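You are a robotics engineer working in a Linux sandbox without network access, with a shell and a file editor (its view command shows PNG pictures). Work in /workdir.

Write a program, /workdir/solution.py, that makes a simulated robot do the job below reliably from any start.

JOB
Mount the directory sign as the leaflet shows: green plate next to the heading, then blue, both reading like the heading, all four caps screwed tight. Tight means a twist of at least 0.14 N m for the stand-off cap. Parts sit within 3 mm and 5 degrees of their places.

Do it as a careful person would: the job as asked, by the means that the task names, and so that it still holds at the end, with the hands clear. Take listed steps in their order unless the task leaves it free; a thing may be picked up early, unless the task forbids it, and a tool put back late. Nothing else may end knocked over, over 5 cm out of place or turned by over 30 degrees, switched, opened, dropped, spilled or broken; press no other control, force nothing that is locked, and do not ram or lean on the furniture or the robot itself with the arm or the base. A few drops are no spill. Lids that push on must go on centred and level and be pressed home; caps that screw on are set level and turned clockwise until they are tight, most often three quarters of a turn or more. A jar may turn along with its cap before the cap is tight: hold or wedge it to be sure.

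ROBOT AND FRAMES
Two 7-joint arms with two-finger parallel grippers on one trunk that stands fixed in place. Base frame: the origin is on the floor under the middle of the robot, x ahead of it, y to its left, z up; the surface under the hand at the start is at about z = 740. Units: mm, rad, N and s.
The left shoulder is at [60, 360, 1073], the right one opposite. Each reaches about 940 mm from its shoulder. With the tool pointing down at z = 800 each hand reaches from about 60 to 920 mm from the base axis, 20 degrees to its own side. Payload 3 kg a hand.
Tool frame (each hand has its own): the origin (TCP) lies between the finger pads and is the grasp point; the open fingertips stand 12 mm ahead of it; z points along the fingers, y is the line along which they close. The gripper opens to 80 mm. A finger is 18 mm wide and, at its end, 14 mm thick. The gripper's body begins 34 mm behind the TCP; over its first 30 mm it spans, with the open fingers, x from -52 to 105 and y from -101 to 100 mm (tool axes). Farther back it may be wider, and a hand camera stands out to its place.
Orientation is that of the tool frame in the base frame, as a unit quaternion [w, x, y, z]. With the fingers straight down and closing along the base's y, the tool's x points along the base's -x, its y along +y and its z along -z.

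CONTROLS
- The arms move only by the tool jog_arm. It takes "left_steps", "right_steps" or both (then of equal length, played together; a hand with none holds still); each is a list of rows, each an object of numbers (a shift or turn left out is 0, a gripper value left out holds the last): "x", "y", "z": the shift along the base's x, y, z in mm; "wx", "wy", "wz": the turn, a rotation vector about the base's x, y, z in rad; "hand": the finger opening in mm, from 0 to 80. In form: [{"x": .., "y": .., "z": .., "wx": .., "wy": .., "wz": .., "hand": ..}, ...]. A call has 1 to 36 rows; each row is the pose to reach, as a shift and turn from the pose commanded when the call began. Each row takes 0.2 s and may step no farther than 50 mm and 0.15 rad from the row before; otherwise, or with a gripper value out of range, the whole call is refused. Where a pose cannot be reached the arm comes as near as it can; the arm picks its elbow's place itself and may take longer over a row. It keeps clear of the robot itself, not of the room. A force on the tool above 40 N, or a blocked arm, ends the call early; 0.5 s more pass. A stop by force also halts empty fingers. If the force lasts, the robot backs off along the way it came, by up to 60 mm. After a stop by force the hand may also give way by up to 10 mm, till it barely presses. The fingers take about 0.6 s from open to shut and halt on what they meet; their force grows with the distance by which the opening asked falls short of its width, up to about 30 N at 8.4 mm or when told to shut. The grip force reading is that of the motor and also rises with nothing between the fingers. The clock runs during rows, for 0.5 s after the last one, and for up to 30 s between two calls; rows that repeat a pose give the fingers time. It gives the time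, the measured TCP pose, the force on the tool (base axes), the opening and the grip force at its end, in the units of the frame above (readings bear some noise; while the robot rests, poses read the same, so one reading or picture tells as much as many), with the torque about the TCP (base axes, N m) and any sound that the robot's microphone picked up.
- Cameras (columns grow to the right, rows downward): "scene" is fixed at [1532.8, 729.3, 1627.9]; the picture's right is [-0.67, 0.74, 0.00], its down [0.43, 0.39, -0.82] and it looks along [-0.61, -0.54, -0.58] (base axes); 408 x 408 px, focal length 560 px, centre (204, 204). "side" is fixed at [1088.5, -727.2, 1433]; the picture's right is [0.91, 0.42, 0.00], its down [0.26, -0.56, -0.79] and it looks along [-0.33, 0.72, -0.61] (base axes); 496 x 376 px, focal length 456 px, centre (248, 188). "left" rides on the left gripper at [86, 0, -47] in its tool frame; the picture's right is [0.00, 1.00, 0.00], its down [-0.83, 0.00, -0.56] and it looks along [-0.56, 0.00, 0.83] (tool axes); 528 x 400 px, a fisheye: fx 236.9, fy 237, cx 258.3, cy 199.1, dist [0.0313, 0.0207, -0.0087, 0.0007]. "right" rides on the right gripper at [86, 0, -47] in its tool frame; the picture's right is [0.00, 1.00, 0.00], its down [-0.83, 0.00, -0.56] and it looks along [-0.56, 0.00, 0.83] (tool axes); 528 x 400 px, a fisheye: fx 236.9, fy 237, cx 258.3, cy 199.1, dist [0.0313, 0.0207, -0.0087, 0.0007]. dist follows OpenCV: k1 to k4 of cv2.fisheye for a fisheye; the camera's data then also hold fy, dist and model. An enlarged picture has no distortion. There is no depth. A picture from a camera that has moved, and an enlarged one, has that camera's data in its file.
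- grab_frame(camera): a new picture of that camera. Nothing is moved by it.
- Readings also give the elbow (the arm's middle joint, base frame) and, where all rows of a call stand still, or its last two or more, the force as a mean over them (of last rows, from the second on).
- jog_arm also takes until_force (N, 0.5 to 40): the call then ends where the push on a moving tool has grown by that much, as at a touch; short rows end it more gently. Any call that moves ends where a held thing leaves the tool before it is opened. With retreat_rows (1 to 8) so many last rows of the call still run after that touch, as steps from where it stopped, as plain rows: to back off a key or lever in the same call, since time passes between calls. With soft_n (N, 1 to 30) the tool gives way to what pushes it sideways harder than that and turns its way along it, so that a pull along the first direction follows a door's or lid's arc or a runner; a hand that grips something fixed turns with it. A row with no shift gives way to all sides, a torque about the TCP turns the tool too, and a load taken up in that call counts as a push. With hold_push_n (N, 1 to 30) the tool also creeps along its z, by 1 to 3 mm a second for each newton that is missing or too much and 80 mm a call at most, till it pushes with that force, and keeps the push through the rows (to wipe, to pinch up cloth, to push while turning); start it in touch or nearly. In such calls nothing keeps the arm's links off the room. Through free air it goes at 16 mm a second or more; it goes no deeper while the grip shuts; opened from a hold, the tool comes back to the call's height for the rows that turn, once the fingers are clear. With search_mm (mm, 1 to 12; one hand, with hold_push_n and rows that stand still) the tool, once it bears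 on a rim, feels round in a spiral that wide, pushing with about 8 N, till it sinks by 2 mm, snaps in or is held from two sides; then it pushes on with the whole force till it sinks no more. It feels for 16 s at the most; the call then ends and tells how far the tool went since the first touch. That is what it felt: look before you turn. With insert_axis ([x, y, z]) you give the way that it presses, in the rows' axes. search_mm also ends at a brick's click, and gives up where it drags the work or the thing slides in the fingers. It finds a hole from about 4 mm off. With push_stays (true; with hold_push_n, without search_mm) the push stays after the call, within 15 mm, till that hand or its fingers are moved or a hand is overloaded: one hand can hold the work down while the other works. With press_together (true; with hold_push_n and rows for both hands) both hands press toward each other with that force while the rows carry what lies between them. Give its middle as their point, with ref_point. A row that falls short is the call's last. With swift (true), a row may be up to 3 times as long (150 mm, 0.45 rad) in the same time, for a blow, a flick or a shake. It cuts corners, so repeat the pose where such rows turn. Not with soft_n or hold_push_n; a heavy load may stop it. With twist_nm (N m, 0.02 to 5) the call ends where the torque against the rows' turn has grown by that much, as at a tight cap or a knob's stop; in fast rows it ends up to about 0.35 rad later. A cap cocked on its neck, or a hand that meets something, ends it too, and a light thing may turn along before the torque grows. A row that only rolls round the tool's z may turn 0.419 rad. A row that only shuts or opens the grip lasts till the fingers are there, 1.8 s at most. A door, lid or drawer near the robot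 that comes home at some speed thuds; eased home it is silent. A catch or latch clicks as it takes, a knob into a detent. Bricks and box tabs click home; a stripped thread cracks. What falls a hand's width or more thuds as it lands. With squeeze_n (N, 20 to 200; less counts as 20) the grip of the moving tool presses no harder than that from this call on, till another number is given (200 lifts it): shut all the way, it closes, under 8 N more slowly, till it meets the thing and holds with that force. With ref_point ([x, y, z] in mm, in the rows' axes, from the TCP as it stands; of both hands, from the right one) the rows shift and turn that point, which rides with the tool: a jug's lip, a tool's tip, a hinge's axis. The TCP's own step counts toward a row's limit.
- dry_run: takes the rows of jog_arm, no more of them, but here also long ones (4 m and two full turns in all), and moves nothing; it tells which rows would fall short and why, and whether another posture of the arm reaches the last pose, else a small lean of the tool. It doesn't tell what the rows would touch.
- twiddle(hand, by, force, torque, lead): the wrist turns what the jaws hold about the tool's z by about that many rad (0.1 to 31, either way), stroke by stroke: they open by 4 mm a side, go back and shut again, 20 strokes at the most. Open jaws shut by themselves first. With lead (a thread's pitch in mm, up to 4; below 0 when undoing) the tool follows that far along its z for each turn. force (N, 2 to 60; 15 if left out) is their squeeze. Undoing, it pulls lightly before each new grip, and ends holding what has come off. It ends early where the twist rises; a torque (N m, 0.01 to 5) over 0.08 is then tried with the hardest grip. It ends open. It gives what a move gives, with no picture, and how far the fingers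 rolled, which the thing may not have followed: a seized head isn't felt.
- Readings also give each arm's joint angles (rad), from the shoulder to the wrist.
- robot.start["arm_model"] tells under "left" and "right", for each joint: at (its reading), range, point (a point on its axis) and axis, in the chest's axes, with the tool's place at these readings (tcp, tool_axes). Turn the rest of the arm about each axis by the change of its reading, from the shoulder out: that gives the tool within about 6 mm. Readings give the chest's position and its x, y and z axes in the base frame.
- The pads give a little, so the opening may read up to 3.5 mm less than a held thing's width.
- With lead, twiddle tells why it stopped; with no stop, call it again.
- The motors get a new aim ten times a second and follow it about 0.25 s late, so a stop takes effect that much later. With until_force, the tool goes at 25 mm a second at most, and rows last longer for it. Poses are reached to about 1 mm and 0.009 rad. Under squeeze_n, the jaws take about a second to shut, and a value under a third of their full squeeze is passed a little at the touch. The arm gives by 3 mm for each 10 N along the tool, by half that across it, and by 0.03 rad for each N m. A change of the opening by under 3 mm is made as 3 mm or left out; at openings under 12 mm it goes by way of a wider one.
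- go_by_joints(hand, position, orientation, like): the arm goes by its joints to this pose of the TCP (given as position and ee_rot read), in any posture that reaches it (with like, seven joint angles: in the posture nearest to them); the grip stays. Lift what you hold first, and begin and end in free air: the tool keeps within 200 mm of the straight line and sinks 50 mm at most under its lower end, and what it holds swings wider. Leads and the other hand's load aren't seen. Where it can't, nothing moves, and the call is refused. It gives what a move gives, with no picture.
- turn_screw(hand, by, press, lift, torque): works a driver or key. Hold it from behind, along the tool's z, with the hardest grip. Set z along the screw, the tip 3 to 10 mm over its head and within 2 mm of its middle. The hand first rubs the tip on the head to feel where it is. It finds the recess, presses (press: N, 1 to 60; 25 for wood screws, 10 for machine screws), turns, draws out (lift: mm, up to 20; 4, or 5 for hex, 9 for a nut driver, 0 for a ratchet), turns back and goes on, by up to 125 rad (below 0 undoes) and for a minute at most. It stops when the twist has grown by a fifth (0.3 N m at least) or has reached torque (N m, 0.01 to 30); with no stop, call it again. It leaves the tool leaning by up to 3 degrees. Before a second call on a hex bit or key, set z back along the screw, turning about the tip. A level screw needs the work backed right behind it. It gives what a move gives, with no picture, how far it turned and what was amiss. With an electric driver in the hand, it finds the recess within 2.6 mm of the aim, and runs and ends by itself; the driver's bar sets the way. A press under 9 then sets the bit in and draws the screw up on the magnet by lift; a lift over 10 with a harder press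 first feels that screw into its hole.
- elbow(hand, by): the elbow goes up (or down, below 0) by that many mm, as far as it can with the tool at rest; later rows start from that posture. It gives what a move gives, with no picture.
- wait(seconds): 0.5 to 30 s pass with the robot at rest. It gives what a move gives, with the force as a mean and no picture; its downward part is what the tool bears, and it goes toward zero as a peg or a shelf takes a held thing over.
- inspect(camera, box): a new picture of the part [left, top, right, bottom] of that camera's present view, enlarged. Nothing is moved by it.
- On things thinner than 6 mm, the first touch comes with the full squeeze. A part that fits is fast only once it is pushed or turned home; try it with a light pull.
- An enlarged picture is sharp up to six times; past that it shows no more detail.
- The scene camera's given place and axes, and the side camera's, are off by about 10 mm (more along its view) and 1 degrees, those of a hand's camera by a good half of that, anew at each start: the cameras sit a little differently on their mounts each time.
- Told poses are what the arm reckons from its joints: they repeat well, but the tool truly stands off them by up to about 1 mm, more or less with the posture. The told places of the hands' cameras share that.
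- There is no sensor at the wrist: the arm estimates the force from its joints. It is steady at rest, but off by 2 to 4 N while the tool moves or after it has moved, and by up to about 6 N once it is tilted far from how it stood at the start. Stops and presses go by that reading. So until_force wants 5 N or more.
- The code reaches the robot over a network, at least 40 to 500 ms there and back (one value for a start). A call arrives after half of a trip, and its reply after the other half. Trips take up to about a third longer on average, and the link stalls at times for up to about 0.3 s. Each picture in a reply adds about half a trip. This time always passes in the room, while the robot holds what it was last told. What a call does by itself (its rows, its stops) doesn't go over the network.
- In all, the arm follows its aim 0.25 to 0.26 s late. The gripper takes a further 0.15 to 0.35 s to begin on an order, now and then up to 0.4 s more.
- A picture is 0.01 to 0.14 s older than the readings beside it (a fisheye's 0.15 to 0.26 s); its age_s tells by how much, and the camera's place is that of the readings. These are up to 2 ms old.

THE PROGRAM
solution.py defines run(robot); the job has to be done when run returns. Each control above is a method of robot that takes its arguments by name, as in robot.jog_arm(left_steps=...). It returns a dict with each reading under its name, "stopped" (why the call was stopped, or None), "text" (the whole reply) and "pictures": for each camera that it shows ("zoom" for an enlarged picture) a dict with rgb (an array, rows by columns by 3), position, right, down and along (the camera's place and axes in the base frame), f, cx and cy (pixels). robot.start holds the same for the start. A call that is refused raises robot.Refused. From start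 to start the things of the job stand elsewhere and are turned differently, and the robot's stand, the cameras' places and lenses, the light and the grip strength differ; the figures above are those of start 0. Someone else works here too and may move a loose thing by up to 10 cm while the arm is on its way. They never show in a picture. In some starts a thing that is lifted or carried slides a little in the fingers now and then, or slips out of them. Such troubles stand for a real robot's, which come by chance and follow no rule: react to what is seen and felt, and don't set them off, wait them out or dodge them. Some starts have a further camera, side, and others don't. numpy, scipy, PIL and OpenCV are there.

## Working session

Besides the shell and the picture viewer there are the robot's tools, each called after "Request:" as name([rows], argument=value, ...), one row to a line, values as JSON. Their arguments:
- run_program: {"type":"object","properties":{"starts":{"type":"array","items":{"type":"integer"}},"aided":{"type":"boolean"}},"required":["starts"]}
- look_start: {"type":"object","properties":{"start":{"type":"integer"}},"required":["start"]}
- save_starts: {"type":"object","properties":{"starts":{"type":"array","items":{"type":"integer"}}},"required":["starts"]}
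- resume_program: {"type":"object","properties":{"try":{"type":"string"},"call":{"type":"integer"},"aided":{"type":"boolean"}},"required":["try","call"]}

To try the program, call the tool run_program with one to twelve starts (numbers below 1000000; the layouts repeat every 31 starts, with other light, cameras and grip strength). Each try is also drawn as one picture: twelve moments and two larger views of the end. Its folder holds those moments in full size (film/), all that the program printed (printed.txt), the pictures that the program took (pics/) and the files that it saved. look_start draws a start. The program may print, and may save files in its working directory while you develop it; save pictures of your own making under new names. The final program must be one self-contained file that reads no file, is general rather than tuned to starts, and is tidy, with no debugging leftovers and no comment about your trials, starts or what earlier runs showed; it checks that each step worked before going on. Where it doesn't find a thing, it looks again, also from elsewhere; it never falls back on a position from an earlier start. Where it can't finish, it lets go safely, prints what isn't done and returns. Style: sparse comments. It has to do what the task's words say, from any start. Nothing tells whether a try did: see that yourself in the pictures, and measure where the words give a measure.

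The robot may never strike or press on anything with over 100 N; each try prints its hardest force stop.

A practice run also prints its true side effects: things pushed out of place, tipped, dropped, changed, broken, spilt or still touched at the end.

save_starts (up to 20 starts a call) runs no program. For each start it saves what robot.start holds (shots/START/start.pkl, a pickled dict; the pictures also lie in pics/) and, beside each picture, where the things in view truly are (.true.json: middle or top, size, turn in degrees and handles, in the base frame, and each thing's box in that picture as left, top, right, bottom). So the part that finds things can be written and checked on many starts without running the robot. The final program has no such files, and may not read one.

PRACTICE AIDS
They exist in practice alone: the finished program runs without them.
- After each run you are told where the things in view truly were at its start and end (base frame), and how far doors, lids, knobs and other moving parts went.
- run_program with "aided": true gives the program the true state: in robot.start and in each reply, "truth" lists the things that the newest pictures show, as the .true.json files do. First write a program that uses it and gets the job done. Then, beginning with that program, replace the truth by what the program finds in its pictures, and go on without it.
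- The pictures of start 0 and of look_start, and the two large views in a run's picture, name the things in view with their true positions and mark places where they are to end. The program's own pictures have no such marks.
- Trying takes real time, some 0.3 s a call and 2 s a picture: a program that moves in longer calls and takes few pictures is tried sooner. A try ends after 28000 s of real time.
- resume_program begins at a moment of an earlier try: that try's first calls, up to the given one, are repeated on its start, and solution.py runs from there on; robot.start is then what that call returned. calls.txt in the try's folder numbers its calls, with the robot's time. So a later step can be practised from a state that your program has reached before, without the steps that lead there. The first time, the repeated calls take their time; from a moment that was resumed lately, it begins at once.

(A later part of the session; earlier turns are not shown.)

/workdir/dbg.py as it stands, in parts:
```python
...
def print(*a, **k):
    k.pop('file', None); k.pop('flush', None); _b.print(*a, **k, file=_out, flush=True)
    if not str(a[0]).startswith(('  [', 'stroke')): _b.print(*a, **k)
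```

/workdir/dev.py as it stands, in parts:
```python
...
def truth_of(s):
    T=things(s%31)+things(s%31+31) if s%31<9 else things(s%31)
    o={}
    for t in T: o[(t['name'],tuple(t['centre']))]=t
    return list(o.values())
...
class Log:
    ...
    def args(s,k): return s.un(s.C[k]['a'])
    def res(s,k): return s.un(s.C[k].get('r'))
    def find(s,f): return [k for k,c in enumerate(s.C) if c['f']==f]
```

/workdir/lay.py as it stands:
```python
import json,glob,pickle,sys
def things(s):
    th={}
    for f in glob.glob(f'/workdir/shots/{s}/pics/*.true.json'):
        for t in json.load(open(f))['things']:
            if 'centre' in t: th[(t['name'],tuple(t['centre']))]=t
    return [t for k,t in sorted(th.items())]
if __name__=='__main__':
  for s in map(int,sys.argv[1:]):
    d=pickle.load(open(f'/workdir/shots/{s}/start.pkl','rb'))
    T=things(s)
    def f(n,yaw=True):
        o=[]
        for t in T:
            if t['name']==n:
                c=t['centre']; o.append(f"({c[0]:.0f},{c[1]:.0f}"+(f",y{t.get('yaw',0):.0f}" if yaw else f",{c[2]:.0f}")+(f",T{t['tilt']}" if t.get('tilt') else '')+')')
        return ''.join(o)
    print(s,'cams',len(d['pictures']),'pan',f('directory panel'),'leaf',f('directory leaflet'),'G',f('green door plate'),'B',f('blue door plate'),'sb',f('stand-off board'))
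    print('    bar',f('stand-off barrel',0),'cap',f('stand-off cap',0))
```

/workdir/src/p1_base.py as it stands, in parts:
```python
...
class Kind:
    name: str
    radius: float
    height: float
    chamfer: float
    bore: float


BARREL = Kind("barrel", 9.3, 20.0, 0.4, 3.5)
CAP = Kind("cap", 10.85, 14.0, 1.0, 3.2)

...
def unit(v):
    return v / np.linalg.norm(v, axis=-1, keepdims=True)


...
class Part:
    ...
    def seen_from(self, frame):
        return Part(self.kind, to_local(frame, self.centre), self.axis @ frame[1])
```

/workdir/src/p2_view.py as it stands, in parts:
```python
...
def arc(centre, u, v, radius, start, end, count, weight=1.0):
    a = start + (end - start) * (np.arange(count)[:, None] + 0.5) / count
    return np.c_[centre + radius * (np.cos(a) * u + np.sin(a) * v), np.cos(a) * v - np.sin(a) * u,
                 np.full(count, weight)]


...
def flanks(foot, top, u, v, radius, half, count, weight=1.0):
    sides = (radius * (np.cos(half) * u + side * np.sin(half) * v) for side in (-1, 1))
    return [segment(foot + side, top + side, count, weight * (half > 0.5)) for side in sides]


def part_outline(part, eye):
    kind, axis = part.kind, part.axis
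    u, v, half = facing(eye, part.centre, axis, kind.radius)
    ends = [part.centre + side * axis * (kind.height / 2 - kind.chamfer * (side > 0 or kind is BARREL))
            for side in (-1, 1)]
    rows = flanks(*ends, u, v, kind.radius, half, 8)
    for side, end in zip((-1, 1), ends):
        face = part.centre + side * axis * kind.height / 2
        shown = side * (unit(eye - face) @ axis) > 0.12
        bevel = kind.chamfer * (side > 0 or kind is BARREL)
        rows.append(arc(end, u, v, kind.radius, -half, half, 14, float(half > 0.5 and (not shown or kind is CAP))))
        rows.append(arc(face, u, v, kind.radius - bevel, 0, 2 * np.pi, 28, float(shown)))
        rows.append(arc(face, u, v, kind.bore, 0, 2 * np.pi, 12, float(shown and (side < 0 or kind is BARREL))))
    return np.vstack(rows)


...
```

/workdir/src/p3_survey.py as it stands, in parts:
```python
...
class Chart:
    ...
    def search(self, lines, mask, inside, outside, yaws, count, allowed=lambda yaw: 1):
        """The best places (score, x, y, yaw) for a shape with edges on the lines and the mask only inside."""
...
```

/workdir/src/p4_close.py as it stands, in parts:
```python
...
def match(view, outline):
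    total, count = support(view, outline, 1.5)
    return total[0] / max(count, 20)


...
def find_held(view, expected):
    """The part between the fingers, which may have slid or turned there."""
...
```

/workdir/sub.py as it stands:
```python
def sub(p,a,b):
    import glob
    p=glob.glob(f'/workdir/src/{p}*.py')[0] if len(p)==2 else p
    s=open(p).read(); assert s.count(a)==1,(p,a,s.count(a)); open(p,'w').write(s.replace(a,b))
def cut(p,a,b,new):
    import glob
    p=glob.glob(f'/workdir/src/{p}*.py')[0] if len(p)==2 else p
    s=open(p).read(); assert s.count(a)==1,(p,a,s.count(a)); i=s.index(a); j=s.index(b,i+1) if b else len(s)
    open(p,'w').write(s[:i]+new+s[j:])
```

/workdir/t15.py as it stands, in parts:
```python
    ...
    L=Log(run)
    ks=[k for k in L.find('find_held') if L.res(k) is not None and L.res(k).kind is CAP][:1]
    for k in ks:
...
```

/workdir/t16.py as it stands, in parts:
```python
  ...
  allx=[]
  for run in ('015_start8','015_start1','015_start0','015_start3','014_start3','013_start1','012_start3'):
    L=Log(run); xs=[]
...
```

```bash
cd /workdir && grep -l twiddle runs/*/calls.txt; grep -h -i "twiddle\|rolled\|twist" runs/00*/printed.txt runs/010*/printed.txt | cut -c1-330 | head -30; grep stroke runs/015_start8/trace.txt | head -30 | sed 's/  */ /g' | cut -c1-230
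```

```text
runs/005_start0/calls.txt
twiddle left 149.3 [652.7, 87.0, 798.0] [-0.002, 0.949, -0.314, -0.003] F [-0.2, -0.6, 0.8] T [0.19, -0.08, 0.26] op 34.2 0.0 None {'fingers rolled': 12.008, 'strokes': 5}
twiddle left 211.4 [653.6, 89.5, 799.6] [-0.004, -0.699, 0.715, 0.002] F [-1.0, 0.2, -0.4] T [-0.02, -0.19, 0.06] op 34.2 0.1 None {'fingers rolled': 9.983, 'strokes': 8}
twiddle left 231.8 [653.9, 91.8, 799.3] [0.0, 0.783, 0.623, -0.001] F [-0.5, 0.1, 0.4] T [-0.07, -0.21, 0.15] op 33.9 0.1 the twist at the wrist rose to the torque asked for {'fingers rolled': 0.035, 'strokes': 2}
twiddle left 292.6 [632.4, -126.2, 801.6] [-0.003, 0.951, -0.311, 0.003] F [0.2, 0.1, -0.8] T [0.02, -0.06, -0.02] op 34.2 0.0 None {'fingers rolled': 12.008, 'strokes': 5}
twiddle left 347.4 [632.5, -125.9, 800.7] [-0.004, 0.711, 0.703, 0.007] F [-0.8, 0.1, 0.1] T [0.0, -0.22, 0.13] op 33.9 0.1 the twist at the wrist rose to the torque asked for {'fingers rolled': 10.018, 'strokes': 6}
twiddle left 400.3 [632.5, -125.7, 803.0] [-0.013, 0.877, -0.481, -0.004] F [-0.5, -0.3, -0.3] T [0.02, -0.22, -0.03] op 33.9 0.2 None {'fingers rolled': 12.008, 'strokes': 6}
    roll(min(x.last[K][0]-.3,5),dz=-.7,twist_nm=.1); sh('fwd')
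stroke 4.5 5.5 False -0.01 0.09 -0.14 [564.7 171.9 799.8] 20.6 31.0 [-0.6 2.6 2.4] err [ 1.34 -0.43 -2.2 ] tilt 0 yaw 130.0 err [ 1.01 -0.37 -7.2 ] tilt 0 yaw -90.0
stroke 4.5 10.0 False 0.02 -0.06 -0.01 [563.7 171.3 798.3] 21.0 31.2 [-0.3 0.7 1.1] err [ 0.34 -0.43 -1.2 ] tilt 0 yaw -125.0 err [ 0.01 -0.37 -7.2 ] tilt 0 yaw -90.0
stroke 4.5 14.5 False -0.09 0.1 0.12 [563.5 171.5 798.2] 21.0 30.1 [0.4 2.4 1.3] err [ 0.34 -0.43 -1.2 ] tilt 0 yaw -23.0 err [ 0.01 -0.37 -7.2 ] tilt 0 yaw -90.0
stroke 3.02 17.5 True -0.13 0.03 0.01 [563.8 171.1 797.7] 21.3 30.2 [-0.3 2.4 0.2] err [ 0.34 -0.43 -0.2 ] tilt 0 yaw 165.0 err [ 0.01 -0.37 -7.2 ] tilt 0 yaw -90.0
stroke 1.12 18.6 True -0.07 0.09 0.05 [564.5 171.4 796.6] 21.0 29.5 [-0.5 2.9 -0.3] err [ 0.34 -0.43 -0.2 ] tilt 0 yaw 106.0 err [ 0.01 -0.37 -7.2 ] tilt 0 yaw -90.0
stroke 0.93 19.6 True -0.1 -0.12 -0.12 [563.5 171.6 797. ] 21.0 30.6 [0.5 0.5 2.2] err [ 0.34 -0.43 -0.2 ] tilt 0 yaw 88.0 err [ 0.01 -0.37 -7.2 ] tilt 0 yaw -90.0
stroke 0.24 19.8 True -0.01 0.19 0.1 [564.1 171.3 796.9] 21.0 29.2 [-1.4 3.6 1.2] err [ 0.34 -0.43 -0.2 ] tilt 0 yaw 88.0 err [ 0.01 -0.37 -7.2 ] tilt 0 yaw -90.0
stroke 0.3 20.1 True -0.02 0.13 0.04 [564. 171.3 796.7] 21.0 30.3 [-0.1 2.2 1.9] err [ 0.34 -0.43 -0.2 ] tilt 0 yaw 88.0 err [ 0.01 -0.37 -7.2 ] tilt 0 yaw -90.0
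stroke 0.13 20.2 True -0.29 -0.25 0.0 [564.6 171.4 796. ] 21.0 30.1 [0.9 1.9 2.6] err [ 0.34 -0.43 -0.2 ] tilt 0 yaw 88.0 err [ 0.01 -0.37 -7.2 ] tilt 0 yaw -90.0
stroke 0.19 20.4 True -0.06 -0.13 -0.16 [563.7 171.5 796.1] 21.0 29.2 [0.3 1.8 2. ] err [ 0.34 -0.43 -0.2 ] tilt 0 yaw 90.0 err [ 0.01 -0.37 -7.2 ] tilt 0 yaw -90.0
stroke 0.21 20.6 True -0.13 -0.07 -0.04 [564.5 172.3 797.5] 21.0 29.8 [-0.6 2.5 -0.1] err [ 0.34 -0.43 -0.2 ] tilt 0 yaw 88.0 err [ 0.01 -0.37 -7.2 ] tilt 0 yaw -90.0
stroke 0.22 20.9 True -0.03 -0.13 -0.16 [564. 171. 797.2] 21.0 29.1 [1.1 2.9 1. ] err [ 0.34 -0.43 -0.2 ] tilt 0 yaw 88.0 err [ 0.01 -0.37 -7.2 ] tilt 0 yaw -90.0
stroke 0.3 21.2 True -0.03 -0.17 -0.13 [563.9 171.2 797.4] 21.0 30.1 [-1. 1.4 0.6] err [ 0.34 -0.43 -0.2 ] tilt 0 yaw 88.0 err [ 0.01 -0.37 -7.2 ] tilt 0 yaw -90.0
stroke 0.25 21.4 True 0.0 0.0 -0.05 [563.3 171. 797.7] 21.0 29.4 [-0.1 1.8 1.7] err [ 0.34 -0.43 -0.2 ] tilt 0 yaw 88.0 err [ 0.01 -0.37 -7.2 ] tilt 0 yaw -90.0
stroke 0.96 2.0 True -0.03 0.01 0.0 [490.7 171.8 799.7] 20.6 30.9 [-1.9 3.1 1.2] err [-0.08 0.18 -3.2 ] tilt 0 yaw 147.0 err [ 0.58 0.01 -7.2 ] tilt 0 yaw -90.0
stroke 4.51 6.5 False 0.04 0.13 0.08 [489.4 171.8 799.6] 21.3 30.8 [0.2 1.6 0.1] err [-0.08 0.18 -2.2 ] tilt 0 yaw -111.0 err [ 0.58 0.01 -7.2 ] tilt 0 yaw -90.0
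stroke 4.5 11.0 False -0.09 0.0 0.04 [489.3 172.1 798.8] 21.0 30.9 [0.7 1.1 1.4] err [-0.08 0.18 -1.2 ] tilt 0 yaw -10.0 err [ 0.58 0.01 -7.2 ] tilt 0 yaw -90.0
stroke 4.5 15.5 False -0.07 -0.18 -0.09 [489.5 172.3 797.2] 20.6 30.3 [0.5 1.7 1.1] err [-0.08 -0.82 -0.2 ] tilt 0 yaw 91.0 err [ 0.58 0.01 -7.2 ] tilt 0 yaw -91.0
stroke 3.23 18.7 True -0.15 -0.31 -0.23 [489.8 172. 797.7] 20.6 30.2 [-0.5 3.2 2.1] err [-0.08 -0.82 -0.2 ] tilt 0 yaw -89.0 err [ 0.58 0.01 -7.2 ] tilt 0 yaw -91.0
stroke 0.31 19.0 True 0.07 0.13 0.15 [489. 171.8 796.9] 20.6 30.4 [-0.5 2.6 1.6] err [-0.08 -0.82 -0.2 ] tilt 0 yaw -101.0 err [ 0.58 0.01 -7.2 ] tilt 0 yaw -90.0
stroke 0.39 19.4 True 0.03 -0.18 -0.14 [489.9 172.3 797.1] 21.3 29.2 [-0.5 3. 2.3] err [-0.08 -0.82 -0.2 ] tilt 0 yaw -101.0 err [ 0.58 0.01 -7.2 ] tilt 0 yaw -90.0
stroke 0.32 19.7 True -0.16 0.02 -0.03 [489.3 172.1 797.2] 21.3 28.4 [-0.8 1.7 0. ] err [-0.08 -0.82 -0.2 ] tilt 0 yaw -101.0 err [ 0.58 0.01 -7.2 ] tilt 0 yaw -90.0
stroke 0.33 20.0 True -0.09 -0.07 -0.12 [489.3 171.8 797.2] 21.3 29.1 [1.1 0.8 0.6] err [-0.08 0.18 -0.2 ] tilt 0 yaw -101.0 err [ 0.58 0.01 -7.2 ] tilt 0 yaw -90.0
stroke 0.08 20.1 True -0.32 -0.06 -0.01 [490.1 172.6 797.3] 21.3 28.7 [0.6 1. 0.5] err [-0.08 0.18 -0.2 ] tilt 0 yaw -90.0 err [ 0.58 0.01 -7.2 ] tilt 0 yaw -90.0
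stroke 0.1 20.2 True -0.25 -0.19 -0.05 [489.3 171.9 797. ] 20.6 30.3 [0.4 1.7 0.4] err [-0.08 0.18 -0.2 ] tilt 0 yaw -90.0 err [ 0.58 0.01 -7.2 ] tilt 0 yaw -90.0
stroke 0.27 20.5 True -0.13 -0.13 -0.02 [489.4 172. 797.1] 21.0 29.7 [1. 3.2 1.4] err [ 0.92 0.18 -0.2 ] tilt 0 yaw -100.0 err [ 0.58 0.01 -7.2 ] tilt 0 yaw -90.0
stroke 0.05 20.5 True -0.14 -0.23 -0.19 [489.7 172.7 797.2] 21.3 29.0 [0.1 1.1 1.2] err [ 0.92 0.18 -0.2 ] tilt 0 yaw -88.0 err [ 0.58 0.01 -7.2 ] tilt 0 yaw -90.0
stroke 0.24 20.8 True -0.07 -0.14 -0.04 [489.1 172.1 797.4] 20.6 30.3 [0.7 1.7 0. ] err [ 0.92 0.18 -0.2 ] tilt 0 yaw -101.0 err [ 1.58 0.01 -7.2 ] tilt 0 yaw -90.0
stroke 4.51 5.5 False -0.04 -0.14 -0.09 [564.9 -43.5 799.4] 21.0 30.4 [2. 0.3 0.9] err [ 0.35 0.03 -2.2 ] tilt 0 yaw 99.0 err [ 0.68 0.09 -7.2 ] tilt 0 yaw -90.0
stroke 4.23 9.7 True -0.11 -0.06 -0.08 [564.2 -44. 799.3] 21.3 30.7 [-0.1 1. 1.9] err [ 0.35 0.03 -1.2 ] tilt 0 yaw -143.0 err [-0.32 0.09 -7.2 ] tilt 0 yaw -90.0
```

```bash
cd /workdir && for r in 006 007 008 009; do echo == $r; wc -l runs/${r}_start0/printed.txt; done; tail -32 runs/008_start0/solution.py | cut -c1-200; cut -c1-170 runs/008_start0/printed.txt | head -70
```

```text
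== 006
3 runs/006_start0/printed.txt
== 007
10 runs/007_start0/printed.txt
== 008
45 runs/008_start0/printed.txt
== 009
39 runs/009_start0/printed.txt
        r=np.hypot(v[0],v[1]); th=np.arctan2(r,v[2]); k=c['dist']
        t=th*(1+k[0]*th**2+k[1]*th**4+k[2]*th**6+k[3]*th**8)
        return np.array([c['cx']+c['f']*t*v[0]/r,c['cy']+c['fy']*t*v[1]/r])
    def cam(s,h):
        c=dict(s.r.start['pictures'][h]); p,R=s.pose(h)
        c['position']=p+R@[86,0,-47]; c['right']=R@[0,1,0]; c['down']=R@[-.828,0,-.561]; c['along']=R@[-.561,0,.828]
        return c
    def zoom(s,h,P,half=44,tag=''):
        u=s.proj(s.cam(h),P); u=np.clip(u,[half,half],[528-half,400-half])
        r=s.r.inspect(camera=h,box=[int(u[0]-half),int(u[1]-half),int(u[0]+half),int(u[1]+half)])
        c=r['pictures']['zoom']; s.log.append(dict(tag=tag,hand=h,pic=c,P=P,read={k:v for k,v in s.last.items() if k!='pictures'})); return c
    def frame(s,h,tag=''):
        c=s.r.grab_frame(camera=h)['pictures'][h]; s.log.append(dict(tag=tag,hand=h,pic=c,read={k:v for k,v in s.last.items() if k!='pictures'})); return c
    def save(s): pickle.dump(s.log,open('log.pkl','wb'))
def run(robot):
    x=X(robot); h='left'; x.jog(h,[{"wz":-.01}])
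    K="left joints allow a turn about the tool's z of"
    def tr(n): return [(t['centre'],t['yaw']) for t in x.last['truth'] if t['name']==n]
    def sh(tag):
        l=x.last; R=x.pose(h)[1]; print(tag,l['t'],l['left_position'],'yaw %.2f'%np.arctan2(-R[1,0],-R[0,0]),'F',l['left_ft_force'],'Tz',l['left_torque'][2],l['left_opening'],l['left_grip_force'],l.ge
    def roll(a,step=.4,dz=0,**k):
        n=int(np.ceil(abs(a)/step)); x.jog(h,[{'wz':-a*i/n,'z':dz*i/n} for i in range(1,n+1)],**k)
    sh('start')
    for s in range(6):
        roll(min(x.last[K][0]-.3,5),dz=-.7,twist_nm=.1); sh('fwd')
        if x.last['stopped']: break
        x.jog(h,[{'hand':32}]); roll(max(x.last[K][1]+.3,-5)); sh('back'); x.jog(h,[{'hand':0}],squeeze_n=20); sh('shut')
    for sq in (20,200):
        x.jog(h,[{'hand':32}]); roll(-1); sh('back'); x.jog(h,[{'hand':0}],squeeze_n=sq); sh('shut')
        for i in range(12): roll(.05); sh('slow')
    x.jog(h,[{'hand':32}]); roll(-.6); sh('back'); x.jog(h,[{'hand':0}],squeeze_n=200); sh('shut')
    for i in range(10): roll(-.05); sh('undo')
start 110.2 [654.1, 86.4, 799.6] yaw -1.22 F [-0.3, 1.3, 1.3] Tz 0.27 21.4 17.7 [3.316, -3.316]  ([654.0, 86.0, 792.0], 50.0) [([662.0, -23.0, 764.0], 85.0)]
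fwd 112.5 [653.9, 86.0, 799.4] yaw 2.06 F [-2.6, -0.8, 0.6] Tz 0.16 21.4 17.7 [0.349, -6.283]  ([654.0, 87.0, 791.0], -122.0) [([662.0, -23.0, 764.0], 85.0)]
back 117.0 [654.5, 86.8, 799.0] yaw 0.78 F [-0.6, 0.4, 0.4] Tz 0.06 32.3 0.0 [5.411, -1.396]  ([654.0, 87.0, 791.0], -123.0) [([662.0, -23.0, 764.0], 85.0)]
shut 118.4 [653.9, 86.0, 799.0] yaw 0.77 F [-0.5, 0.0, 0.2] Tz 0.12 21.4 17.7 [5.411, -1.396]  ([654.0, 86.0, 791.0], -124.0) [([662.0, -23.0, 764.0], 85.0)]
fwd 121.1 [654.0, 86.2, 798.7] yaw -1.70 F [-0.5, 0.2, 0.9] Tz 0.03 21.4 17.6 [2.967, -3.84] stopped in row 7 (left hand): the torque grew by the amount asked; the ([654.
back 123.6 [653.5, 86.6, 798.8] yaw -0.69 F [0.1, -0.5, 0.2] Tz 0.22 32.3 0.1 [3.84, -2.793]  ([654.0, 86.0, 791.0], 95.0) [([662.0, -23.0, 764.0], 85.0)]
shut 125.0 [653.4, 86.4, 798.7] yaw -0.70 F [0.3, -0.2, 0.3] Tz 0.11 21.4 17.4 [3.84, -2.793]  ([654.0, 86.0, 791.0], 95.0) [([662.0, -23.0, 764.0], 85.0)]
slow 125.9 [653.4, 86.4, 798.7] yaw -0.74 F [0.3, 0.2, 0.2] Tz 0.14 21.4 17.4 [3.84, -2.967]  ([654.0, 86.0, 791.0], 93.0) [([662.0, -23.0, 764.0], 85.0)]
slow 126.7 [653.4, 86.4, 798.7] yaw -0.80 F [-0.8, -0.7, -0.2] Tz 0.09 21.4 17.8 [3.84, -2.967]  ([654.0, 86.0, 791.0], 89.0) [([662.0, -23.0, 764.0], 85.0)]
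slow 127.6 [653.4, 86.4, 798.7] yaw -0.84 F [-0.6, -0.7, 0.1] Tz 0.16 21.4 18.0 [3.84, -2.967]  ([654.0, 86.0, 791.0], 87.0) [([662.0, -23.0, 764.0], 85.0)]
slow 128.4 [653.5, 86.4, 798.7] yaw -0.90 F [-0.4, 0.0, 0.6] Tz 0.17 21.4 17.4 [3.665, -2.967]  ([654.0, 86.0, 791.0], 84.0) [([662.0, -23.0, 764.0], 85.0)]
slow 129.2 [653.5, 86.4, 798.7] yaw -0.95 F [-0.4, -1.0, 1.0] Tz 0.03 21.4 17.6 [3.665, -3.142]  ([654.0, 86.0, 791.0], 81.0) [([662.0, -23.0, 764.0], 85.0)]
slow 130.1 [653.5, 86.4, 798.7] yaw -0.99 F [-0.3, -1.1, 0.5] Tz 0.09 21.4 18.0 [3.665, -3.142]  ([654.0, 86.0, 791.0], 78.0) [([662.0, -23.0, 764.0], 85.0)]
slow 130.9 [653.5, 86.4, 798.7] yaw -1.05 F [0.2, 0.1, 0.2] Tz 0.12 21.4 17.3 [3.491, -3.142]  ([654.0, 86.0, 791.0], 75.0) [([662.0, -23.0, 764.0], 85.0)]
slow 131.8 [653.5, 86.4, 798.7] yaw -1.09 F [0.6, -0.6, 0.4] Tz 0.22 21.4 18.0 [3.491, -3.316]  ([654.0, 86.0, 791.0], 73.0) [([662.0, -23.0, 764.0], 85.0)]
slow 132.6 [653.6, 86.5, 798.7] yaw -1.14 F [1.1, -0.8, 0.5] Tz 0.22 21.4 17.0 [3.491, -3.316]  ([654.0, 86.0, 791.0], 70.0) [([662.0, -23.0, 764.0], 85.0)]
slow 133.5 [653.6, 86.5, 798.6] yaw -1.19 F [0.0, 0.1, 1.1] Tz 0.04 21.4 17.2 [3.491, -3.316]  ([654.0, 86.0, 791.0], 67.0) [([662.0, -23.0, 764.0], 85.0)]
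slow 134.3 [653.6, 86.5, 798.6] yaw -1.24 F [0.6, 0.8, 0.9] Tz 0.04 21.4 18.0 [3.316, -3.316]  ([654.0, 86.0, 791.0], 64.0) [([662.0, -23.0, 764.0], 85.0)]
slow 135.1 [653.6, 86.5, 798.6] yaw -1.30 F [1.1, -0.6, 1.2] Tz 0.15 21.4 17.5 [3.316, -3.491]  ([654.0, 86.0, 791.0], 61.0) [([662.0, -23.0, 764.0], 85.0)]
back 137.6 [653.9, 86.3, 798.9] yaw -0.29 F [-0.1, 0.4, 0.5] Tz 0.08 32.3 0.2 [4.363, -2.443]  ([654.0, 86.0, 791.0], 61.0) [([662.0, -23.0, 764.0], 85.0)]
shut 138.8 [653.7, 86.1, 798.7] yaw -0.30 F [-0.1, 0.5, 0.7] Tz 0.15 20.8 30.5 [4.363, -2.443]  ([654.0, 86.0, 791.0], 61.0) [([662.0, -23.0, 764.0], 85.0)]
slow 139.7 [653.7, 86.1, 798.7] yaw -0.34 F [-0.2, 0.3, 0.6] Tz 0.05 20.8 29.4 [4.189, -2.443]  ([654.0, 86.0, 791.0], 58.0) [([662.0, -23.0, 764.0], 85.0)]
slow 140.5 [653.7, 86.1, 798.7] yaw -0.40 F [-0.4, 1.1, 0.1] Tz 0.04 20.8 29.9 [4.189, -2.618]  ([654.0, 86.0, 791.0], 55.0) [([662.0, -23.0, 764.0], 85.0)]
slow 141.3 [653.7, 86.1, 798.7] yaw -0.44 F [-0.1, 0.1, 0.1] Tz 0.03 20.8 29.7 [4.189, -2.618]  ([654.0, 86.0, 791.0], 53.0) [([662.0, -23.0, 764.0], 85.0)]
slow 142.2 [653.7, 86.1, 798.7] yaw -0.50 F [-0.5, 1.1, 0.5] Tz 0.15 20.8 30.1 [4.189, -2.618]  ([654.0, 86.0, 791.0], 49.0) [([662.0, -23.0, 764.0], 85.0)]
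slow 143.0 [653.7, 86.1, 798.7] yaw -0.54 F [-0.3, 0.5, 0.3] Tz 0.14 20.8 29.7 [4.014, -2.618]  ([654.0, 86.0, 791.0], 47.0) [([662.0, -23.0, 764.0], 85.0)]
slow 143.8 [653.7, 86.1, 798.7] yaw -0.59 F [-0.8, -0.6, 0.6] Tz 0.03 20.8 30.1 [4.014, -2.793]  ([654.0, 86.0, 791.0], 44.0) [([662.0, -23.0, 764.0], 85.0)]
slow 144.7 [653.7, 86.1, 798.7] yaw -0.64 F [-0.9, -0.7, 0.6] Tz 0.13 20.8 29.6 [4.014, -2.793]  ([654.0, 86.0, 791.0], 41.0) [([662.0, -23.0, 764.0], 85.0)]
slow 145.5 [653.7, 86.1, 798.7] yaw -0.69 F [0.1, 0.4, 0.2] Tz 0.06 20.8 30.6 [3.84, -2.793]  ([654.0, 86.0, 791.0], 38.0) [([662.0, -23.0, 764.0], 85.0)]
slow 146.3 [653.7, 86.1, 798.7] yaw -0.74 F [-0.2, -0.4, 0.1] Tz 0.14 20.8 30.1 [3.84, -2.967]  ([654.0, 86.0, 791.0], 35.0) [([662.0, -23.0, 764.0], 85.0)]
slow 147.2 [653.7, 86.1, 798.7] yaw -0.79 F [0.0, -0.6, 0.3] Tz 0.15 20.8 30.3 [3.84, -2.967]  ([654.0, 86.0, 791.0], 32.0) [([662.0, -23.0, 764.0], 85.0)]
slow 148.0 [653.7, 86.1, 798.7] yaw -0.84 F [-0.1, 0.5, 0.9] Tz 0.1 20.8 29.7 [3.84, -2.967]  ([654.0, 86.0, 791.0], 30.0) [([662.0, -23.0, 764.0], 85.0)]
slow 148.9 [654.0, 85.9, 798.7] yaw -0.89 F [0.4, 1.0, 0.9] Tz -0.02 20.8 30.4 [3.665, -2.967]  ([654.0, 86.0, 791.0], 27.0) [([662.0, -23.0, 764.0], 85.0)]
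back 150.9 [653.8, 87.1, 798.4] yaw -0.28 F [0.0, 0.7, 0.3] Tz 0.21 31.7 0.1 [4.363, -2.443]  ([654.0, 86.0, 791.0], 26.0) [([662.0, -23.0, 764.0], 85.0)]
shut 152.2 [653.5, 86.6, 798.5] yaw -0.30 F [0.1, 0.7, 0.0] Tz 0.24 21.1 30.0 [4.363, -2.443]  ([654.0, 87.0, 791.0], 26.0) [([662.0, -23.0, 764.0], 85.0)]
undo 153.0 [653.5, 86.6, 798.5] yaw -0.25 F [0.5, 0.7, -0.1] Tz 0.13 21.1 29.9 [4.363, -2.443]  ([654.0, 87.0, 791.0], 29.0) [([662.0, -23.0, 764.0], 85.0)]
undo 153.9 [653.6, 86.3, 798.6] yaw -0.20 F [0.2, 0.8, 0.6] Tz 0.19 21.1 30.2 [4.363, -2.269]  ([654.0, 87.0, 791.0], 32.0) [([662.0, -23.0, 764.0], 85.0)]
undo 154.7 [653.6, 86.3, 798.7] yaw -0.15 F [-0.2, -0.2, 0.4] Tz 0.08 21.1 30.1 [4.538, -2.269]  ([654.0, 87.0, 791.0], 35.0) [([662.0, -23.0, 764.0], 85.0)]
undo 155.5 [653.6, 86.3, 798.7] yaw -0.09 F [0.1, 0.1, 1.0] Tz 0.07 21.1 30.2 [4.538, -2.269]  ([654.0, 87.0, 791.0], 38.0) [([662.0, -23.0, 764.0], 85.0)]
undo 156.4 [653.6, 86.3, 798.7] yaw -0.05 F [0.3, 0.5, 0.1] Tz 0.19 21.1 30.0 [4.538, -2.269]  ([654.0, 87.0, 791.0], 40.0) [([662.0, -23.0, 764.0], 85.0)]
undo 157.2 [653.6, 86.3, 798.7] yaw 0.01 F [0.7, 0.2, -0.3] Tz -0.02 21.1 29.9 [4.538, -2.094]  ([654.0, 87.0, 791.0], 43.0) [([662.0, -23.0, 764.0], 85.0)]
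undo 158.1 [653.6, 86.3, 798.7] yaw 0.05 F [0.8, 0.2, 0.1] Tz 0.07 21.1 30.1 [4.712, -2.094]  ([654.0, 87.0, 791.0], 46.0) [([662.0, -23.0, 764.0], 85.0)]
undo 158.9 [653.6, 86.2, 798.7] yaw 0.11 F [0.7, 0.5, 0.1] Tz 0.0 21.1 29.6 [4.712, -2.094]  ([654.0, 87.0, 791.0], 49.0) [([662.0, -23.0, 764.0], 85.0)]
undo 159.7 [653.6, 86.2, 798.7] yaw 0.15 F [0.5, 0.5, 0.2] Tz 0.11 21.1 30.1 [4.712, -1.92]  ([654.0, 87.0, 791.0], 52.0) [([662.0, -23.0, 764.0], 85.0)]
undo 160.6 [653.6, 86.2, 798.7] yaw 0.20 F [0.2, 0.2, -0.9] Tz 0.12 21.1 30.2 [4.887, -1.92]  ([654.0, 87.0, 791.0], 55.0) [([662.0, -23.0, 764.0], 85.0)]
```

```bash
cd /workdir && tail -16 runs/009_start0/solution.py | cut -c1-260; sed 's/\[\[[^]]*\]\]//; s/\[(\[662.*//; s/F \[[^]]*\]//; s/\[[0-9.-]*, [0-9.-]*\] / /' runs/009_start0/printed.txt | cut -c1-150
```

```text
    def tr(n): return [(t['centre'],t['yaw']) for t in x.last['truth'] if t['name']==n]
    def sh(tag):
        l=x.last; R=x.pose(h)[1]; print(tag,l['left_position'],'%.0f'%np.degrees(np.arctan2(-R[1,0],-R[0,0])),l['left_ft_force'],'Tz',l['left_torque'][2],l['left_opening'],(l['stopped'] or '')[:70],tr('stand-off cap')[-1],tr('directory panel')[0],[v for k,v in
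    def roll(a,step=.4,dz=0,**k):
        n=int(np.ceil(abs(a)/step)); x.jog(h,[{'wz':-a*i/n,'z':dz*i/n} for i in range(1,n+1)],**k)
    t0=time.time()
    for s in range(6):
        roll(min(x.last[K][0]-.3,5),dz=-.8,twist_nm=.25); sh('fwd')
        if x.last['stopped']: break
        x.jog(h,[{'hand':32}]); roll(max(x.last[K][1]+.3,-5)); x.jog(h,[{'hand':0}],squeeze_n=20)
    for sq in (20,200):
        x.jog(h,[{'hand':32}]); roll(-1); sh('back'); x.jog(h,[{'hand':0}],squeeze_n=sq); sh('shut')
        for i in range(9): roll(.06); sh('slow')
    x.jog(h,[{'hand':32}]); roll(-.6); sh('back'); x.jog(h,[{'hand':0}],squeeze_n=200); sh('shut')
    for i in range(8): roll(-.03); sh('undo')
    print(time.time()-t0,x.last['t'])
fwd [653.9, 85.9, 799.3] 118 [-2.0, -1.8, -0.5] Tz 0.15 21.4  ([654.0, 87.0, 791.0], -122.0) ([662.0, -23.0, 764.0], 85.0) []
fwd [654.2, 86.1, 798.5] 117 [-0.4, -0.8, 1.2] Tz 0.21 21.4  ([655.0, 87.0, 791.0], -50.0) ([662.0, -23.0, 764.0], 84.0) []
fwd [654.1, 85.5, 797.9] 117 [-0.6, 0.7, 2.1] Tz 0.19 21.4  ([654.0, 86.0, 790.0], 23.0) ([662.0, -23.0, 764.0], 85.0) []
fwd [653.7, 85.5, 797.0] 117 [-3.6, -1.3, 1.8] Tz 0.18 21.4  ([654.0, 86.0, 789.0], 96.0) ([662.0, -23.0, 764.0], 85.0) []
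fwd [653.9, 85.7, 796.2] 118 [-3.1, -1.5, 0.4] Tz 0.21 20.8  ([654.0, 87.0, 789.0], 47.0) ([662.0, -23.0, 764.0], 85.0) []
fwd [653.3, 85.8, 795.9] 41 [-0.9, -1.8, 0.1] Tz 0.12 21.1 stopped in row 2 (left hand): the torque grew by the amount asked; the ([654.0, 86.0, 789.0
back [653.7, 85.9, 796.1] 98 [0.2, -0.1, 0.4] Tz 0.24 32.0  ([654.0, 86.0, 789.0], 46.0) ([662.0, -23.0, 764.0], 85.0) []
shut [653.7, 86.3, 795.7] 98 [-0.7, -0.3, 1.6] Tz 0.15 21.4  ([654.0, 86.0, 789.0], 46.0) ([662.0, -23.0, 764.0], 85.0) []
slow [653.5, 86.5, 795.9] 95 [0.0, 0.3, 0.6] Tz 0.21 21.4  ([654.0, 86.0, 789.0], 46.0) ([662.0, -23.0, 764.0], 85.0) []
slow [653.5, 86.2, 795.9] 91 [0.1, 0.5, 0.0] Tz 0.27 21.4  ([654.0, 86.0, 789.0], 46.0) ([662.0, -23.0, 764.0], 85.0) []
slow [653.5, 85.8, 795.6] 88 [0.7, -1.8, 0.7] Tz 0.08 21.1  ([654.0, 86.0, 789.0], 46.0) ([662.0, -23.0, 764.0], 85.0) []
slow [653.5, 85.8, 795.6] 84 [-0.2, -1.6, 0.6] Tz 0.25 21.1  ([654.0, 86.0, 789.0], 46.0) ([662.0, -23.0, 764.0], 85.0) []
slow [653.4, 85.8, 795.6] 81 [0.3, 0.3, -0.3] Tz 0.24 20.8  ([654.0, 86.0, 789.0], 46.0) ([662.0, -23.0, 764.0], 85.0) []
slow [653.4, 85.8, 795.6] 78 [0.5, -0.2, -0.3] Tz 0.23 21.1  ([654.0, 86.0, 789.0], 46.0) ([662.0, -23.0, 764.0], 85.0) []
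slow [653.5, 86.2, 795.6] 75 [-0.6, 0.4, -0.1] Tz 0.24 21.1  ([654.0, 86.0, 789.0], 46.0) ([662.0, -23.0, 764.0], 85.0) []
slow [653.3, 85.7, 795.6] 71 [-0.7, 0.2, 0.5] Tz 0.16 21.4  ([654.0, 86.0, 789.0], 46.0) ([662.0, -23.0, 764.0], 85.0) []
slow [653.4, 86.1, 795.6] 67 [-0.5, 0.7, 0.0] Tz 0.18 21.4  ([654.0, 86.0, 789.0], 46.0) ([662.0, -23.0, 764.0], 85.0) []
back [653.9, 88.1, 795.2] 124 [-0.5, 0.0, 1.0] Tz 0.16 32.3  ([654.0, 86.0, 789.0], 46.0) ([662.0, -23.0, 764.0], 85.0) []
shut [653.7, 87.9, 795.1] 124 [0.0, 2.9, 0.9] Tz 0.04 21.1  ([654.0, 87.0, 789.0], 46.0) ([662.0, -23.0, 764.0], 85.0) []
slow [653.9, 87.3, 795.0] 121 [0.2, 3.0, 0.5] Tz 0.36 20.8  ([654.0, 87.0, 789.0], 46.0) ([662.0, -23.0, 764.0], 85.0) []
slow [653.9, 86.8, 794.9] 118 [1.3, 1.7, 0.3] Tz 0.35 20.8  ([654.0, 87.0, 789.0], 46.0) ([662.0, -23.0, 764.0], 85.0) []
slow [653.7, 86.9, 794.9] 115 [0.5, 1.3, 0.2] Tz 0.19 20.8  ([654.0, 87.0, 789.0], 44.0) ([662.0, -23.0, 764.0], 85.0) []
slow [654.0, 86.5, 795.0] 111 [0.7, -0.4, -0.3] Tz 0.27 21.1  ([654.0, 87.0, 789.0], 44.0) ([662.0, -23.0, 764.0], 85.0) []
slow [654.1, 86.7, 795.2] 108 [0.6, 0.1, 0.5] Tz 0.18 21.1  ([654.0, 87.0, 789.0], 44.0) ([662.0, -23.0, 764.0], 85.0) []
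slow [653.7, 86.9, 795.4] 104 [2.5, 1.1, 0.9] Tz 0.34 21.1  ([654.0, 87.0, 789.0], 44.0) ([662.0, -23.0, 764.0], 85.0) []
slow [653.6, 86.7, 795.7] 101 [0.4, -0.1, 0.5] Tz 0.27 21.1  ([654.0, 87.0, 789.0], 44.0) ([662.0, -23.0, 764.0], 85.0) []
slow [653.6, 86.7, 795.8] 97 [0.1, -0.6, -0.1] Tz 0.28 21.1  ([654.0, 87.0, 789.0], 44.0) ([662.0, -23.0, 764.0], 85.0) []
slow [653.6, 86.7, 795.9] 94 [0.0, -0.3, -0.8] Tz 0.26 21.1  ([654.0, 87.0, 789.0], 43.0) ([662.0, -23.0, 764.0], 85.0) []
back [653.2, 85.5, 795.9] 128 [-0.6, 0.2, 0.4] Tz 0.18 32.3  ([654.0, 87.0, 789.0], 43.0) ([662.0, -23.0, 764.0], 85.0) []
shut [653.9, 86.3, 796.0] 128 [-1.6, 0.4, 0.5] Tz 0.15 21.1  ([653.0, 86.0, 789.0], 44.0) ([661.0, -23.0, 764.0], 85.0) []
undo [653.2, 86.1, 796.2] 129 [-2.0, 0.9, 1.4] Tz -0.1 21.1  ([653.0, 86.0, 789.0], 44.0) ([661.0, -23.0, 764.0], 85.0) []
undo [652.9, 86.2, 796.3] 131 [-2.9, 2.4, 1.2] Tz 0.02 21.1  ([652.0, 86.0, 789.0], 44.0) ([661.0, -23.0, 764.0], 85.0) []
undo [653.1, 85.9, 796.4] 132 [1.0, -2.4, 1.1] Tz 0.28 21.4 stopped in row 1 (left hand): the force on the tool passed its limit a ([653.0, 86.0, 789.
undo [653.7, 85.8, 797.8] 132 [0.9, 2.4, -0.1] Tz 0.15 21.1 stopped in row 1 (left hand): the arm was blocked (forearm on somethin ([653.0, 86.0, 790.
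undo [654.3, 85.7, 799.2] 132 [0.5, 2.1, -4.8] Tz 0.11 21.1 stopped in row 1 (left hand): the arm was blocked (forearm on somethin ([654.0, 86.0, 791.
undo [655.4, 85.7, 801.3] 132 [-1.3, 1.3, -5.6] Tz -0.06 21.1 stopped in row 1 (left hand): the arm was blocked (forearm on somethin ([655.0, 86.0, 79
undo [655.3, 85.8, 801.2] 132 [-0.8, 0.3, -5.5] Tz -0.11 21.1  ([655.0, 86.0, 793.0], 43.0) ([663.0, -23.0, 767.0], 84.0) []
undo [655.4, 85.8, 801.2] 132 [-0.6, 0.7, -5.2] Tz -0.05 21.1  ([655.0, 86.0, 793.0], 43.0) ([663.0, -23.0, 767.0], 84.0) []
180.9516212940216 196.9
```

```bash
cd /workdir && cat > t17.py <<'E'
from dev import *
from collections import Counter
C=Counter()
for s in range(31):
    T=truth_of(s)
    B=[t for t in T if 'board' in t['name']]
    o=[]
    for t in T:
        C[t['name']]+=1
        if not re.search('stand-off|door plate|board|directory',t['name']): o.append((t['name'],t.get('centre'),t.get('size'),t.get('yaw')))
    if o: print(s,[(b['name'][:5],b['centre'][:2],b['yaw']) for b in B],o)
print(C)
E
python3 t17.py | cut -c1-330; cat t6.py
```

```text
1 [('plate', [650.0, 275.0], -90.0), ('stand', [650.0, -335.0], -90.0)] [('printed yellow t-shirt', [621.0, 513.0, 772.0], None, None)]
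6 [('handl', [432.0, 500.0], 90.0), ('plate', [653.0, -221.0], 90.0), ('stand', [658.0, 384.0], 89.0)] [('printed yellow t-shirt', [679.0, -463.0, 772.0], None, None)]
15 [('plate', [650.0, -375.0], 90.0), ('stand', [650.0, 235.0], 90.0)] [('printed yellow t-shirt', [679.0, -613.0, 772.0], None, None)]
20 [('plate', [667.0, -275.0], 91.0), ('stand', [650.0, 335.0], 90.0)] [('printed yellow t-shirt', [679.0, -513.0, 772.0], None, None)]
25 [('plate', [700.0, -275.0], 90.0), ('stand', [700.0, 335.0], 90.0)] [('printed yellow t-shirt', [729.0, -513.0, 772.0], None, None)]
Counter({'stand-off cap': 126, 'stand-off barrel': 125, 'blue door plate': 32, 'green door plate': 32, 'plate board': 32, 'directory panel': 31, 'stand-off board': 30, 'directory leaflet': 27, 'printed yellow t-shirt': 5, 'handle board': 1})
from dev import *
import sys,time,copy
class FakeLink:
    def __init__(s,d): s.state=d
def world_of(s):
    T=truth_of(s); w=World(); w.leaflet_margin=6; g=lambda n:[t for t in T if t['name']==n]
    F=lambda t,z,o=0:flat_frame(*t['centre'][:2],np.radians(t['yaw']+o),z)
    w.panel=F(g('directory panel')[0],PANEL_TOP)
    pb=g('plate board')[0]; w.rack=F(pb,746,90)
    w.boards=[w.rack,F(g('stand-off board')[0],746,90) if g('stand-off board') else flat_frame(750,385,0,746)]
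    if g('directory leaflet'): w.leaflet=compose(F(g('directory leaflet')[0],741,-90),flat_frame(96,0,0,0))
    else: w.leaflet=find_leaflet(startviews(s),w.panel)
    w.plates={n:F(g(n+' door plate')[0],760.5) for n in PLATE_ROW}
    for k in (BARREL,CAP):
        for t in g('stand-off '+k.name):
            c=np.array(t['centre']); ax=Z.copy()
            if t['tilt']>60: ax=level(np.radians(t['yaw']+LY))
            elif t['tilt']>5:
                l=to_local(w.boards[1],c)[:2]; i=np.argmax(np.abs(l)-BOARD_HALF); d=w.boards[1][1][:,i]*np.sign(l[i])
                ax=np.cos(np.radians(t['tilt']))*Z+np.sin(np.radians(t['tilt']))*d
            w.parts.append(Part(k,c,ax))
    d=pickle.load(open(f'shots/{s}/start.pkl','rb')); L=FakeLink(d)
    return w,[Arm(L,w,n) for n in('left','right')]
LY=90
if __name__=='__main__':
  for s in map(int,sys.argv[1:]):
    t0=time.time(); w,A=world_of(s); o=[s]
    rng=lambda:' '.join('/'.join(str(len(turning_range(a,i))) for a in A) for i in range(4))
    o.append(rng())
    for k in range(3):
        if within_reach(A): break
        try: a,i,ax,sh=plan_drag(A)
        except Miss as m: o.append('NODRAG'); break
        w.panel=dragged(w.panel,i,sh)[-1]; o+=['DRAG',a.name[0],i,sh[:2].round(),rng()]
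    o.append('|')
    for n in PLATE_ROW: g=plate_grasp(A,n); o.append(g and f'{g.arm.name[0]}{g.cost:.0f}')
    o.append('|')
    for p in w.parts:
        r=''.join(f'{a.name[0]}{g[0].cost:.0f}' for a in A for g in [part_grasps(a,p,[0]) if p.tilt<.6 else []] if g)
        if not r:
            gs=[(g.cost+60*landing(p.seen_from(g.pose))[0],g) for a in A for g in part_grasps(a,p,PITCHES)[:30]]
            if gs:
                g=min(gs,key=lambda x:x[0])[1]; sd=set_down_pose(g.arm,p.seen_from(g.pose),A,p.centre)
                r=f'[{g.arm.name[0]}{g.cost:.0f} p{np.degrees(np.arccos(-g.pose[1][2,2])):.0f} t{np.degrees(landing(p.seen_from(g.pose))[0]):.0f} sp{g.arm.posture(g.pose)[0]:.0f}{"" if sd else " NOSPOT"}]'
            else: r=f'NONE{p.centre}'
        o.append(r)
    print(*o,round(time.time()-t0),flush=True)
```

```bash
cd /workdir
python3 - <<'E'
from sub import *
sub('p1','    chamfer: float\n','    bevels: tuple\n')
sub('p1','BARREL = Kind("barrel", 9.3, 20.0, 0.4, 3.5)\nCAP = Kind("cap", 10.85, 14.0, 1.0, 3.2)','BARREL = Kind("barrel", 9.5, 20.0, (0.5, 0.5), 3.5)\nCAP = Kind("cap", 10.9, 14.0, (0.5, 1.0), 3.2)')
cut('p2','    ends = [part.centre + side','        rows.append(arc(end,','''    ends = [part.centre + side * axis * (kind.height / 2 - bevel) for side, bevel in zip((-1, 1), kind.bevels)]
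    rows = flanks(*ends, u, v, kind.radius, half, 8)
    for side, end, bevel in zip((-1, 1), ends, kind.bevels):
        face = part.centre + side * axis * kind.height / 2
        shown = side * (unit(eye - face) @ axis) > 0.12
''')
sub('p2','(not shown or kind is CAP)','(not shown or bevel > 0.7)')
E
cat > t18.py <<'E'
from dev import *
for run in ('015_start8','015_start1','015_start0','015_start3'):
    L=Log(run)
    for k in L.find('find_held'):
        a=L.args(k); r=L.res(k)
        if r is None: continue
        n=find_held(*a); t=a[0].tool
        print(run[4:],k,r.kind.name,'exp',a[1].seen_from(t).centre,'old',r.seen_from(t).centre,'new',n.seen_from(t).centre,'d',(n.foot-r.foot)[:2],'%.2f'%match(a[0],part_outline(n,a[0].eye)), '%.1f'%np.degrees(n.tilt))
E
python3 t18.py
```

```text
start8 24 barrel exp [ 0.29 -0.49  5.7 ] old [ 0.93 -0.48  5.44] new [ 0.52 -0.48  5.65] d [0.36 0.11] 0.88 0.4
start8 87 barrel exp [-0.12  0.51  5.9 ] old [ 0.15 -0.3   6.8 ] new [-0.34 -0.3   7.04] d [ 0.46 -0.04] 0.72 0.3
start8 90 barrel exp [ 0.27 -0.55  5.4 ] old [ 0.26 -0.36  5.11] new [-0.14 -0.33  5.31] d [0.37 0.07] 0.85 0.2
start8 93 barrel exp [-0.31  0.41  5.5 ] old [ 0.57 -0.19  4.76] new [ 0.1  -0.16  5.  ] d [ 0.45 -0.01] 0.74 0.5
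start8 102 cap exp [-0.09 -0.03  8.4 ] old [-2.09  0.7   9.75] new [-1.1   0.73  9.26] d [0.11 1.08] 0.80 0.4
start8 105 cap exp [0.06 0.45 8.1 ] old [-2.67 -0.96  9.71] new [-1.38 -1.12  9.07] d [-1.28 -0.58] 0.69 0.2
start8 108 cap exp [-0.18  0.48  8.4 ] old [-3.34  1.11  9.68] new [-2.36  1.21  9.2 ] d [0.89 0.59] 0.78 0.5
start8 111 cap exp [-0.13  0.15  8.3 ] old [-1.64 -0.2   9.63] new [-0.43 -0.38  9.04] d [-1.13 -0.71] 0.78 0.2
start1 29 barrel exp [ 0.85 -0.    5.4 ] old [0.8  0.21 5.06] new [0.4  0.24 5.3 ] d [ 0.36 -0.09] 0.87 0.2
start1 54 barrel exp [ 0.38 -0.27  5.3 ] old [0.64 0.4  5.  ] new [0.22 0.44 5.26] d [0.38 0.06] 0.90 0.4
start1 57 barrel exp [-0.13 -0.57  5.1 ] old [0.65 0.18 4.86] new [0.18 0.21 5.14] d [0.43 0.  ] 0.88 0.1
start1 78 barrel exp [1.62 0.28 6.88] old [1.84 0.26 6.79] new [1.76 0.28 6.84] d [0.06 0.04] 0.91 0.1
start1 81 barrel exp [0.45 0.63 4.9 ] old [0.38 0.28 4.68] new [-0.14  0.32  4.98] d [0.46 0.15] 0.81 0.4
start1 100 cap exp [ 0.15 -0.13  7.9 ] old [-2.02  0.53 11.57] new [-0.87  0.54 10.89] d [-0.75 -1.02] 0.72 0.2
start1 102 cap exp [-2.02  0.53 11.57] old [-1.59  0.25 11.76] new [-0.42  0.23 11.06] d [-0.73 -1.05] 0.74 0.9
start1 113 cap exp [-0.11 -0.22  8.5 ] old [-1.77  0.27  9.79] new [-0.75  0.25  9.22] d [-0.97 -0.56] 0.84 0.2
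start1 116 cap exp [0.3  0.33 7.7 ] old [-1.96  1.44  8.95] new [-0.49  1.54  8.19] d [-1.59  0.07] 0.71 0.3
start1 125 cap exp [ 0.22 -0.58  8.3 ] old [-0.88  0.28  9.07] new [0.16 0.22 8.49] d [-1.1  -0.33] 0.72 0.2
start0 28 barrel exp [-0.23  0.01  5.3 ] old [0.68 0.99 4.68] new [0.46 1.04 4.77] d [ 0.2 -0. ] 0.83 0.8
start0 31 barrel exp [-0.13 -0.12  5.  ] old [-0.31  0.35  4.93] new [-0.74  0.37  5.18] d [0.37 0.15] 0.86 0.4
start0 34 barrel exp [ 0.87 -0.27  5.5 ] old [0.69 1.02 5.71] new [0.43 1.08 5.82] d [0.23 0.07] 0.83 0.5
start0 37 barrel exp [ 0.28 -0.62  5.37] old [-0.35  0.05  4.76] new [-0.6   0.07  4.86] d [ 0.02 -0.22] 0.96 0.3
start0 40 barrel exp [1.37 0.48 7.59] old [1.77 0.74 8.05] new [1.05 0.89 8.31] d [ 0.47 -0.09] 0.87 20.7
start0 43 barrel exp [-0.36 -0.03  5.4 ] old [-0.06  1.04  5.3 ] new [-0.47  1.11  5.44] d [ 0.35 -0.18] 0.85 0.2
start0 71 cap exp [-0.01  0.31  8.2 ] old [-1.55  0.79  8.81] new [-0.48  0.85  8.39] d [-0.97  0.64] 0.86 0.2
start0 74 cap exp [ 0.26 -0.32  8.3 ] old [-1.51  0.28  9.16] new [-0.49  0.37  8.59] d [-1.12 -0.03] 0.81 0.5
start0 77 cap exp [-0.35 -0.41  8.2 ] old [-1.72  0.8   8.51] new [-0.42  0.87  8.  ] d [-1.4   0.06] 0.76 0.7
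start0 80 cap exp [0.74 0.03 9.24] old [-1.2   0.61 10.22] new [0.06 0.71 9.67] d [-1.37 -0.26] 0.87 0.6
start0 81 cap exp [-1.2   0.61 10.22] old [-1.05  0.98 10.4 ] new [0.1  1.13 9.88] d [-1.27 -0.18] 0.81 0.3
start0 84 cap exp [ 0.1  -0.28  8.4 ] old [-1.58  0.75  9.72] new [-0.31  0.8   9.21] d [-1.31 -0.36] 0.80 0.1
start0 87 cap exp [1.23 0.12 9.24] old [ 0.18  0.65 14.52] new [ 1.79  0.74 13.71] d [-1.81  0.12] 0.84 0.2
start0 88 cap exp [ 0.18  0.65 14.52] old [ 0.02  0.95 14.49] new [ 1.52  0.92 13.74] d [-1.69 -0.04] 0.83 0.3
start3 24 barrel exp [ 0.78 -0.11  6.  ] old [ 1.58 -1.27  5.57] new [ 1.24 -1.31  5.72] d [ 0.31 -0.03] 0.86 0.1
start3 27 barrel exp [-0.02  0.24  5.1 ] old [ 0.57 -0.16  4.86] new [ 0.22 -0.18  5.02] d [0.33 0.  ] 0.85 0.2
start3 61 barrel exp [0.2  0.26 5.7 ] old [ 0.34 -0.04  5.58] new [-0.09 -0.06  5.78] d [0.39 0.03] 0.95 0.3
```

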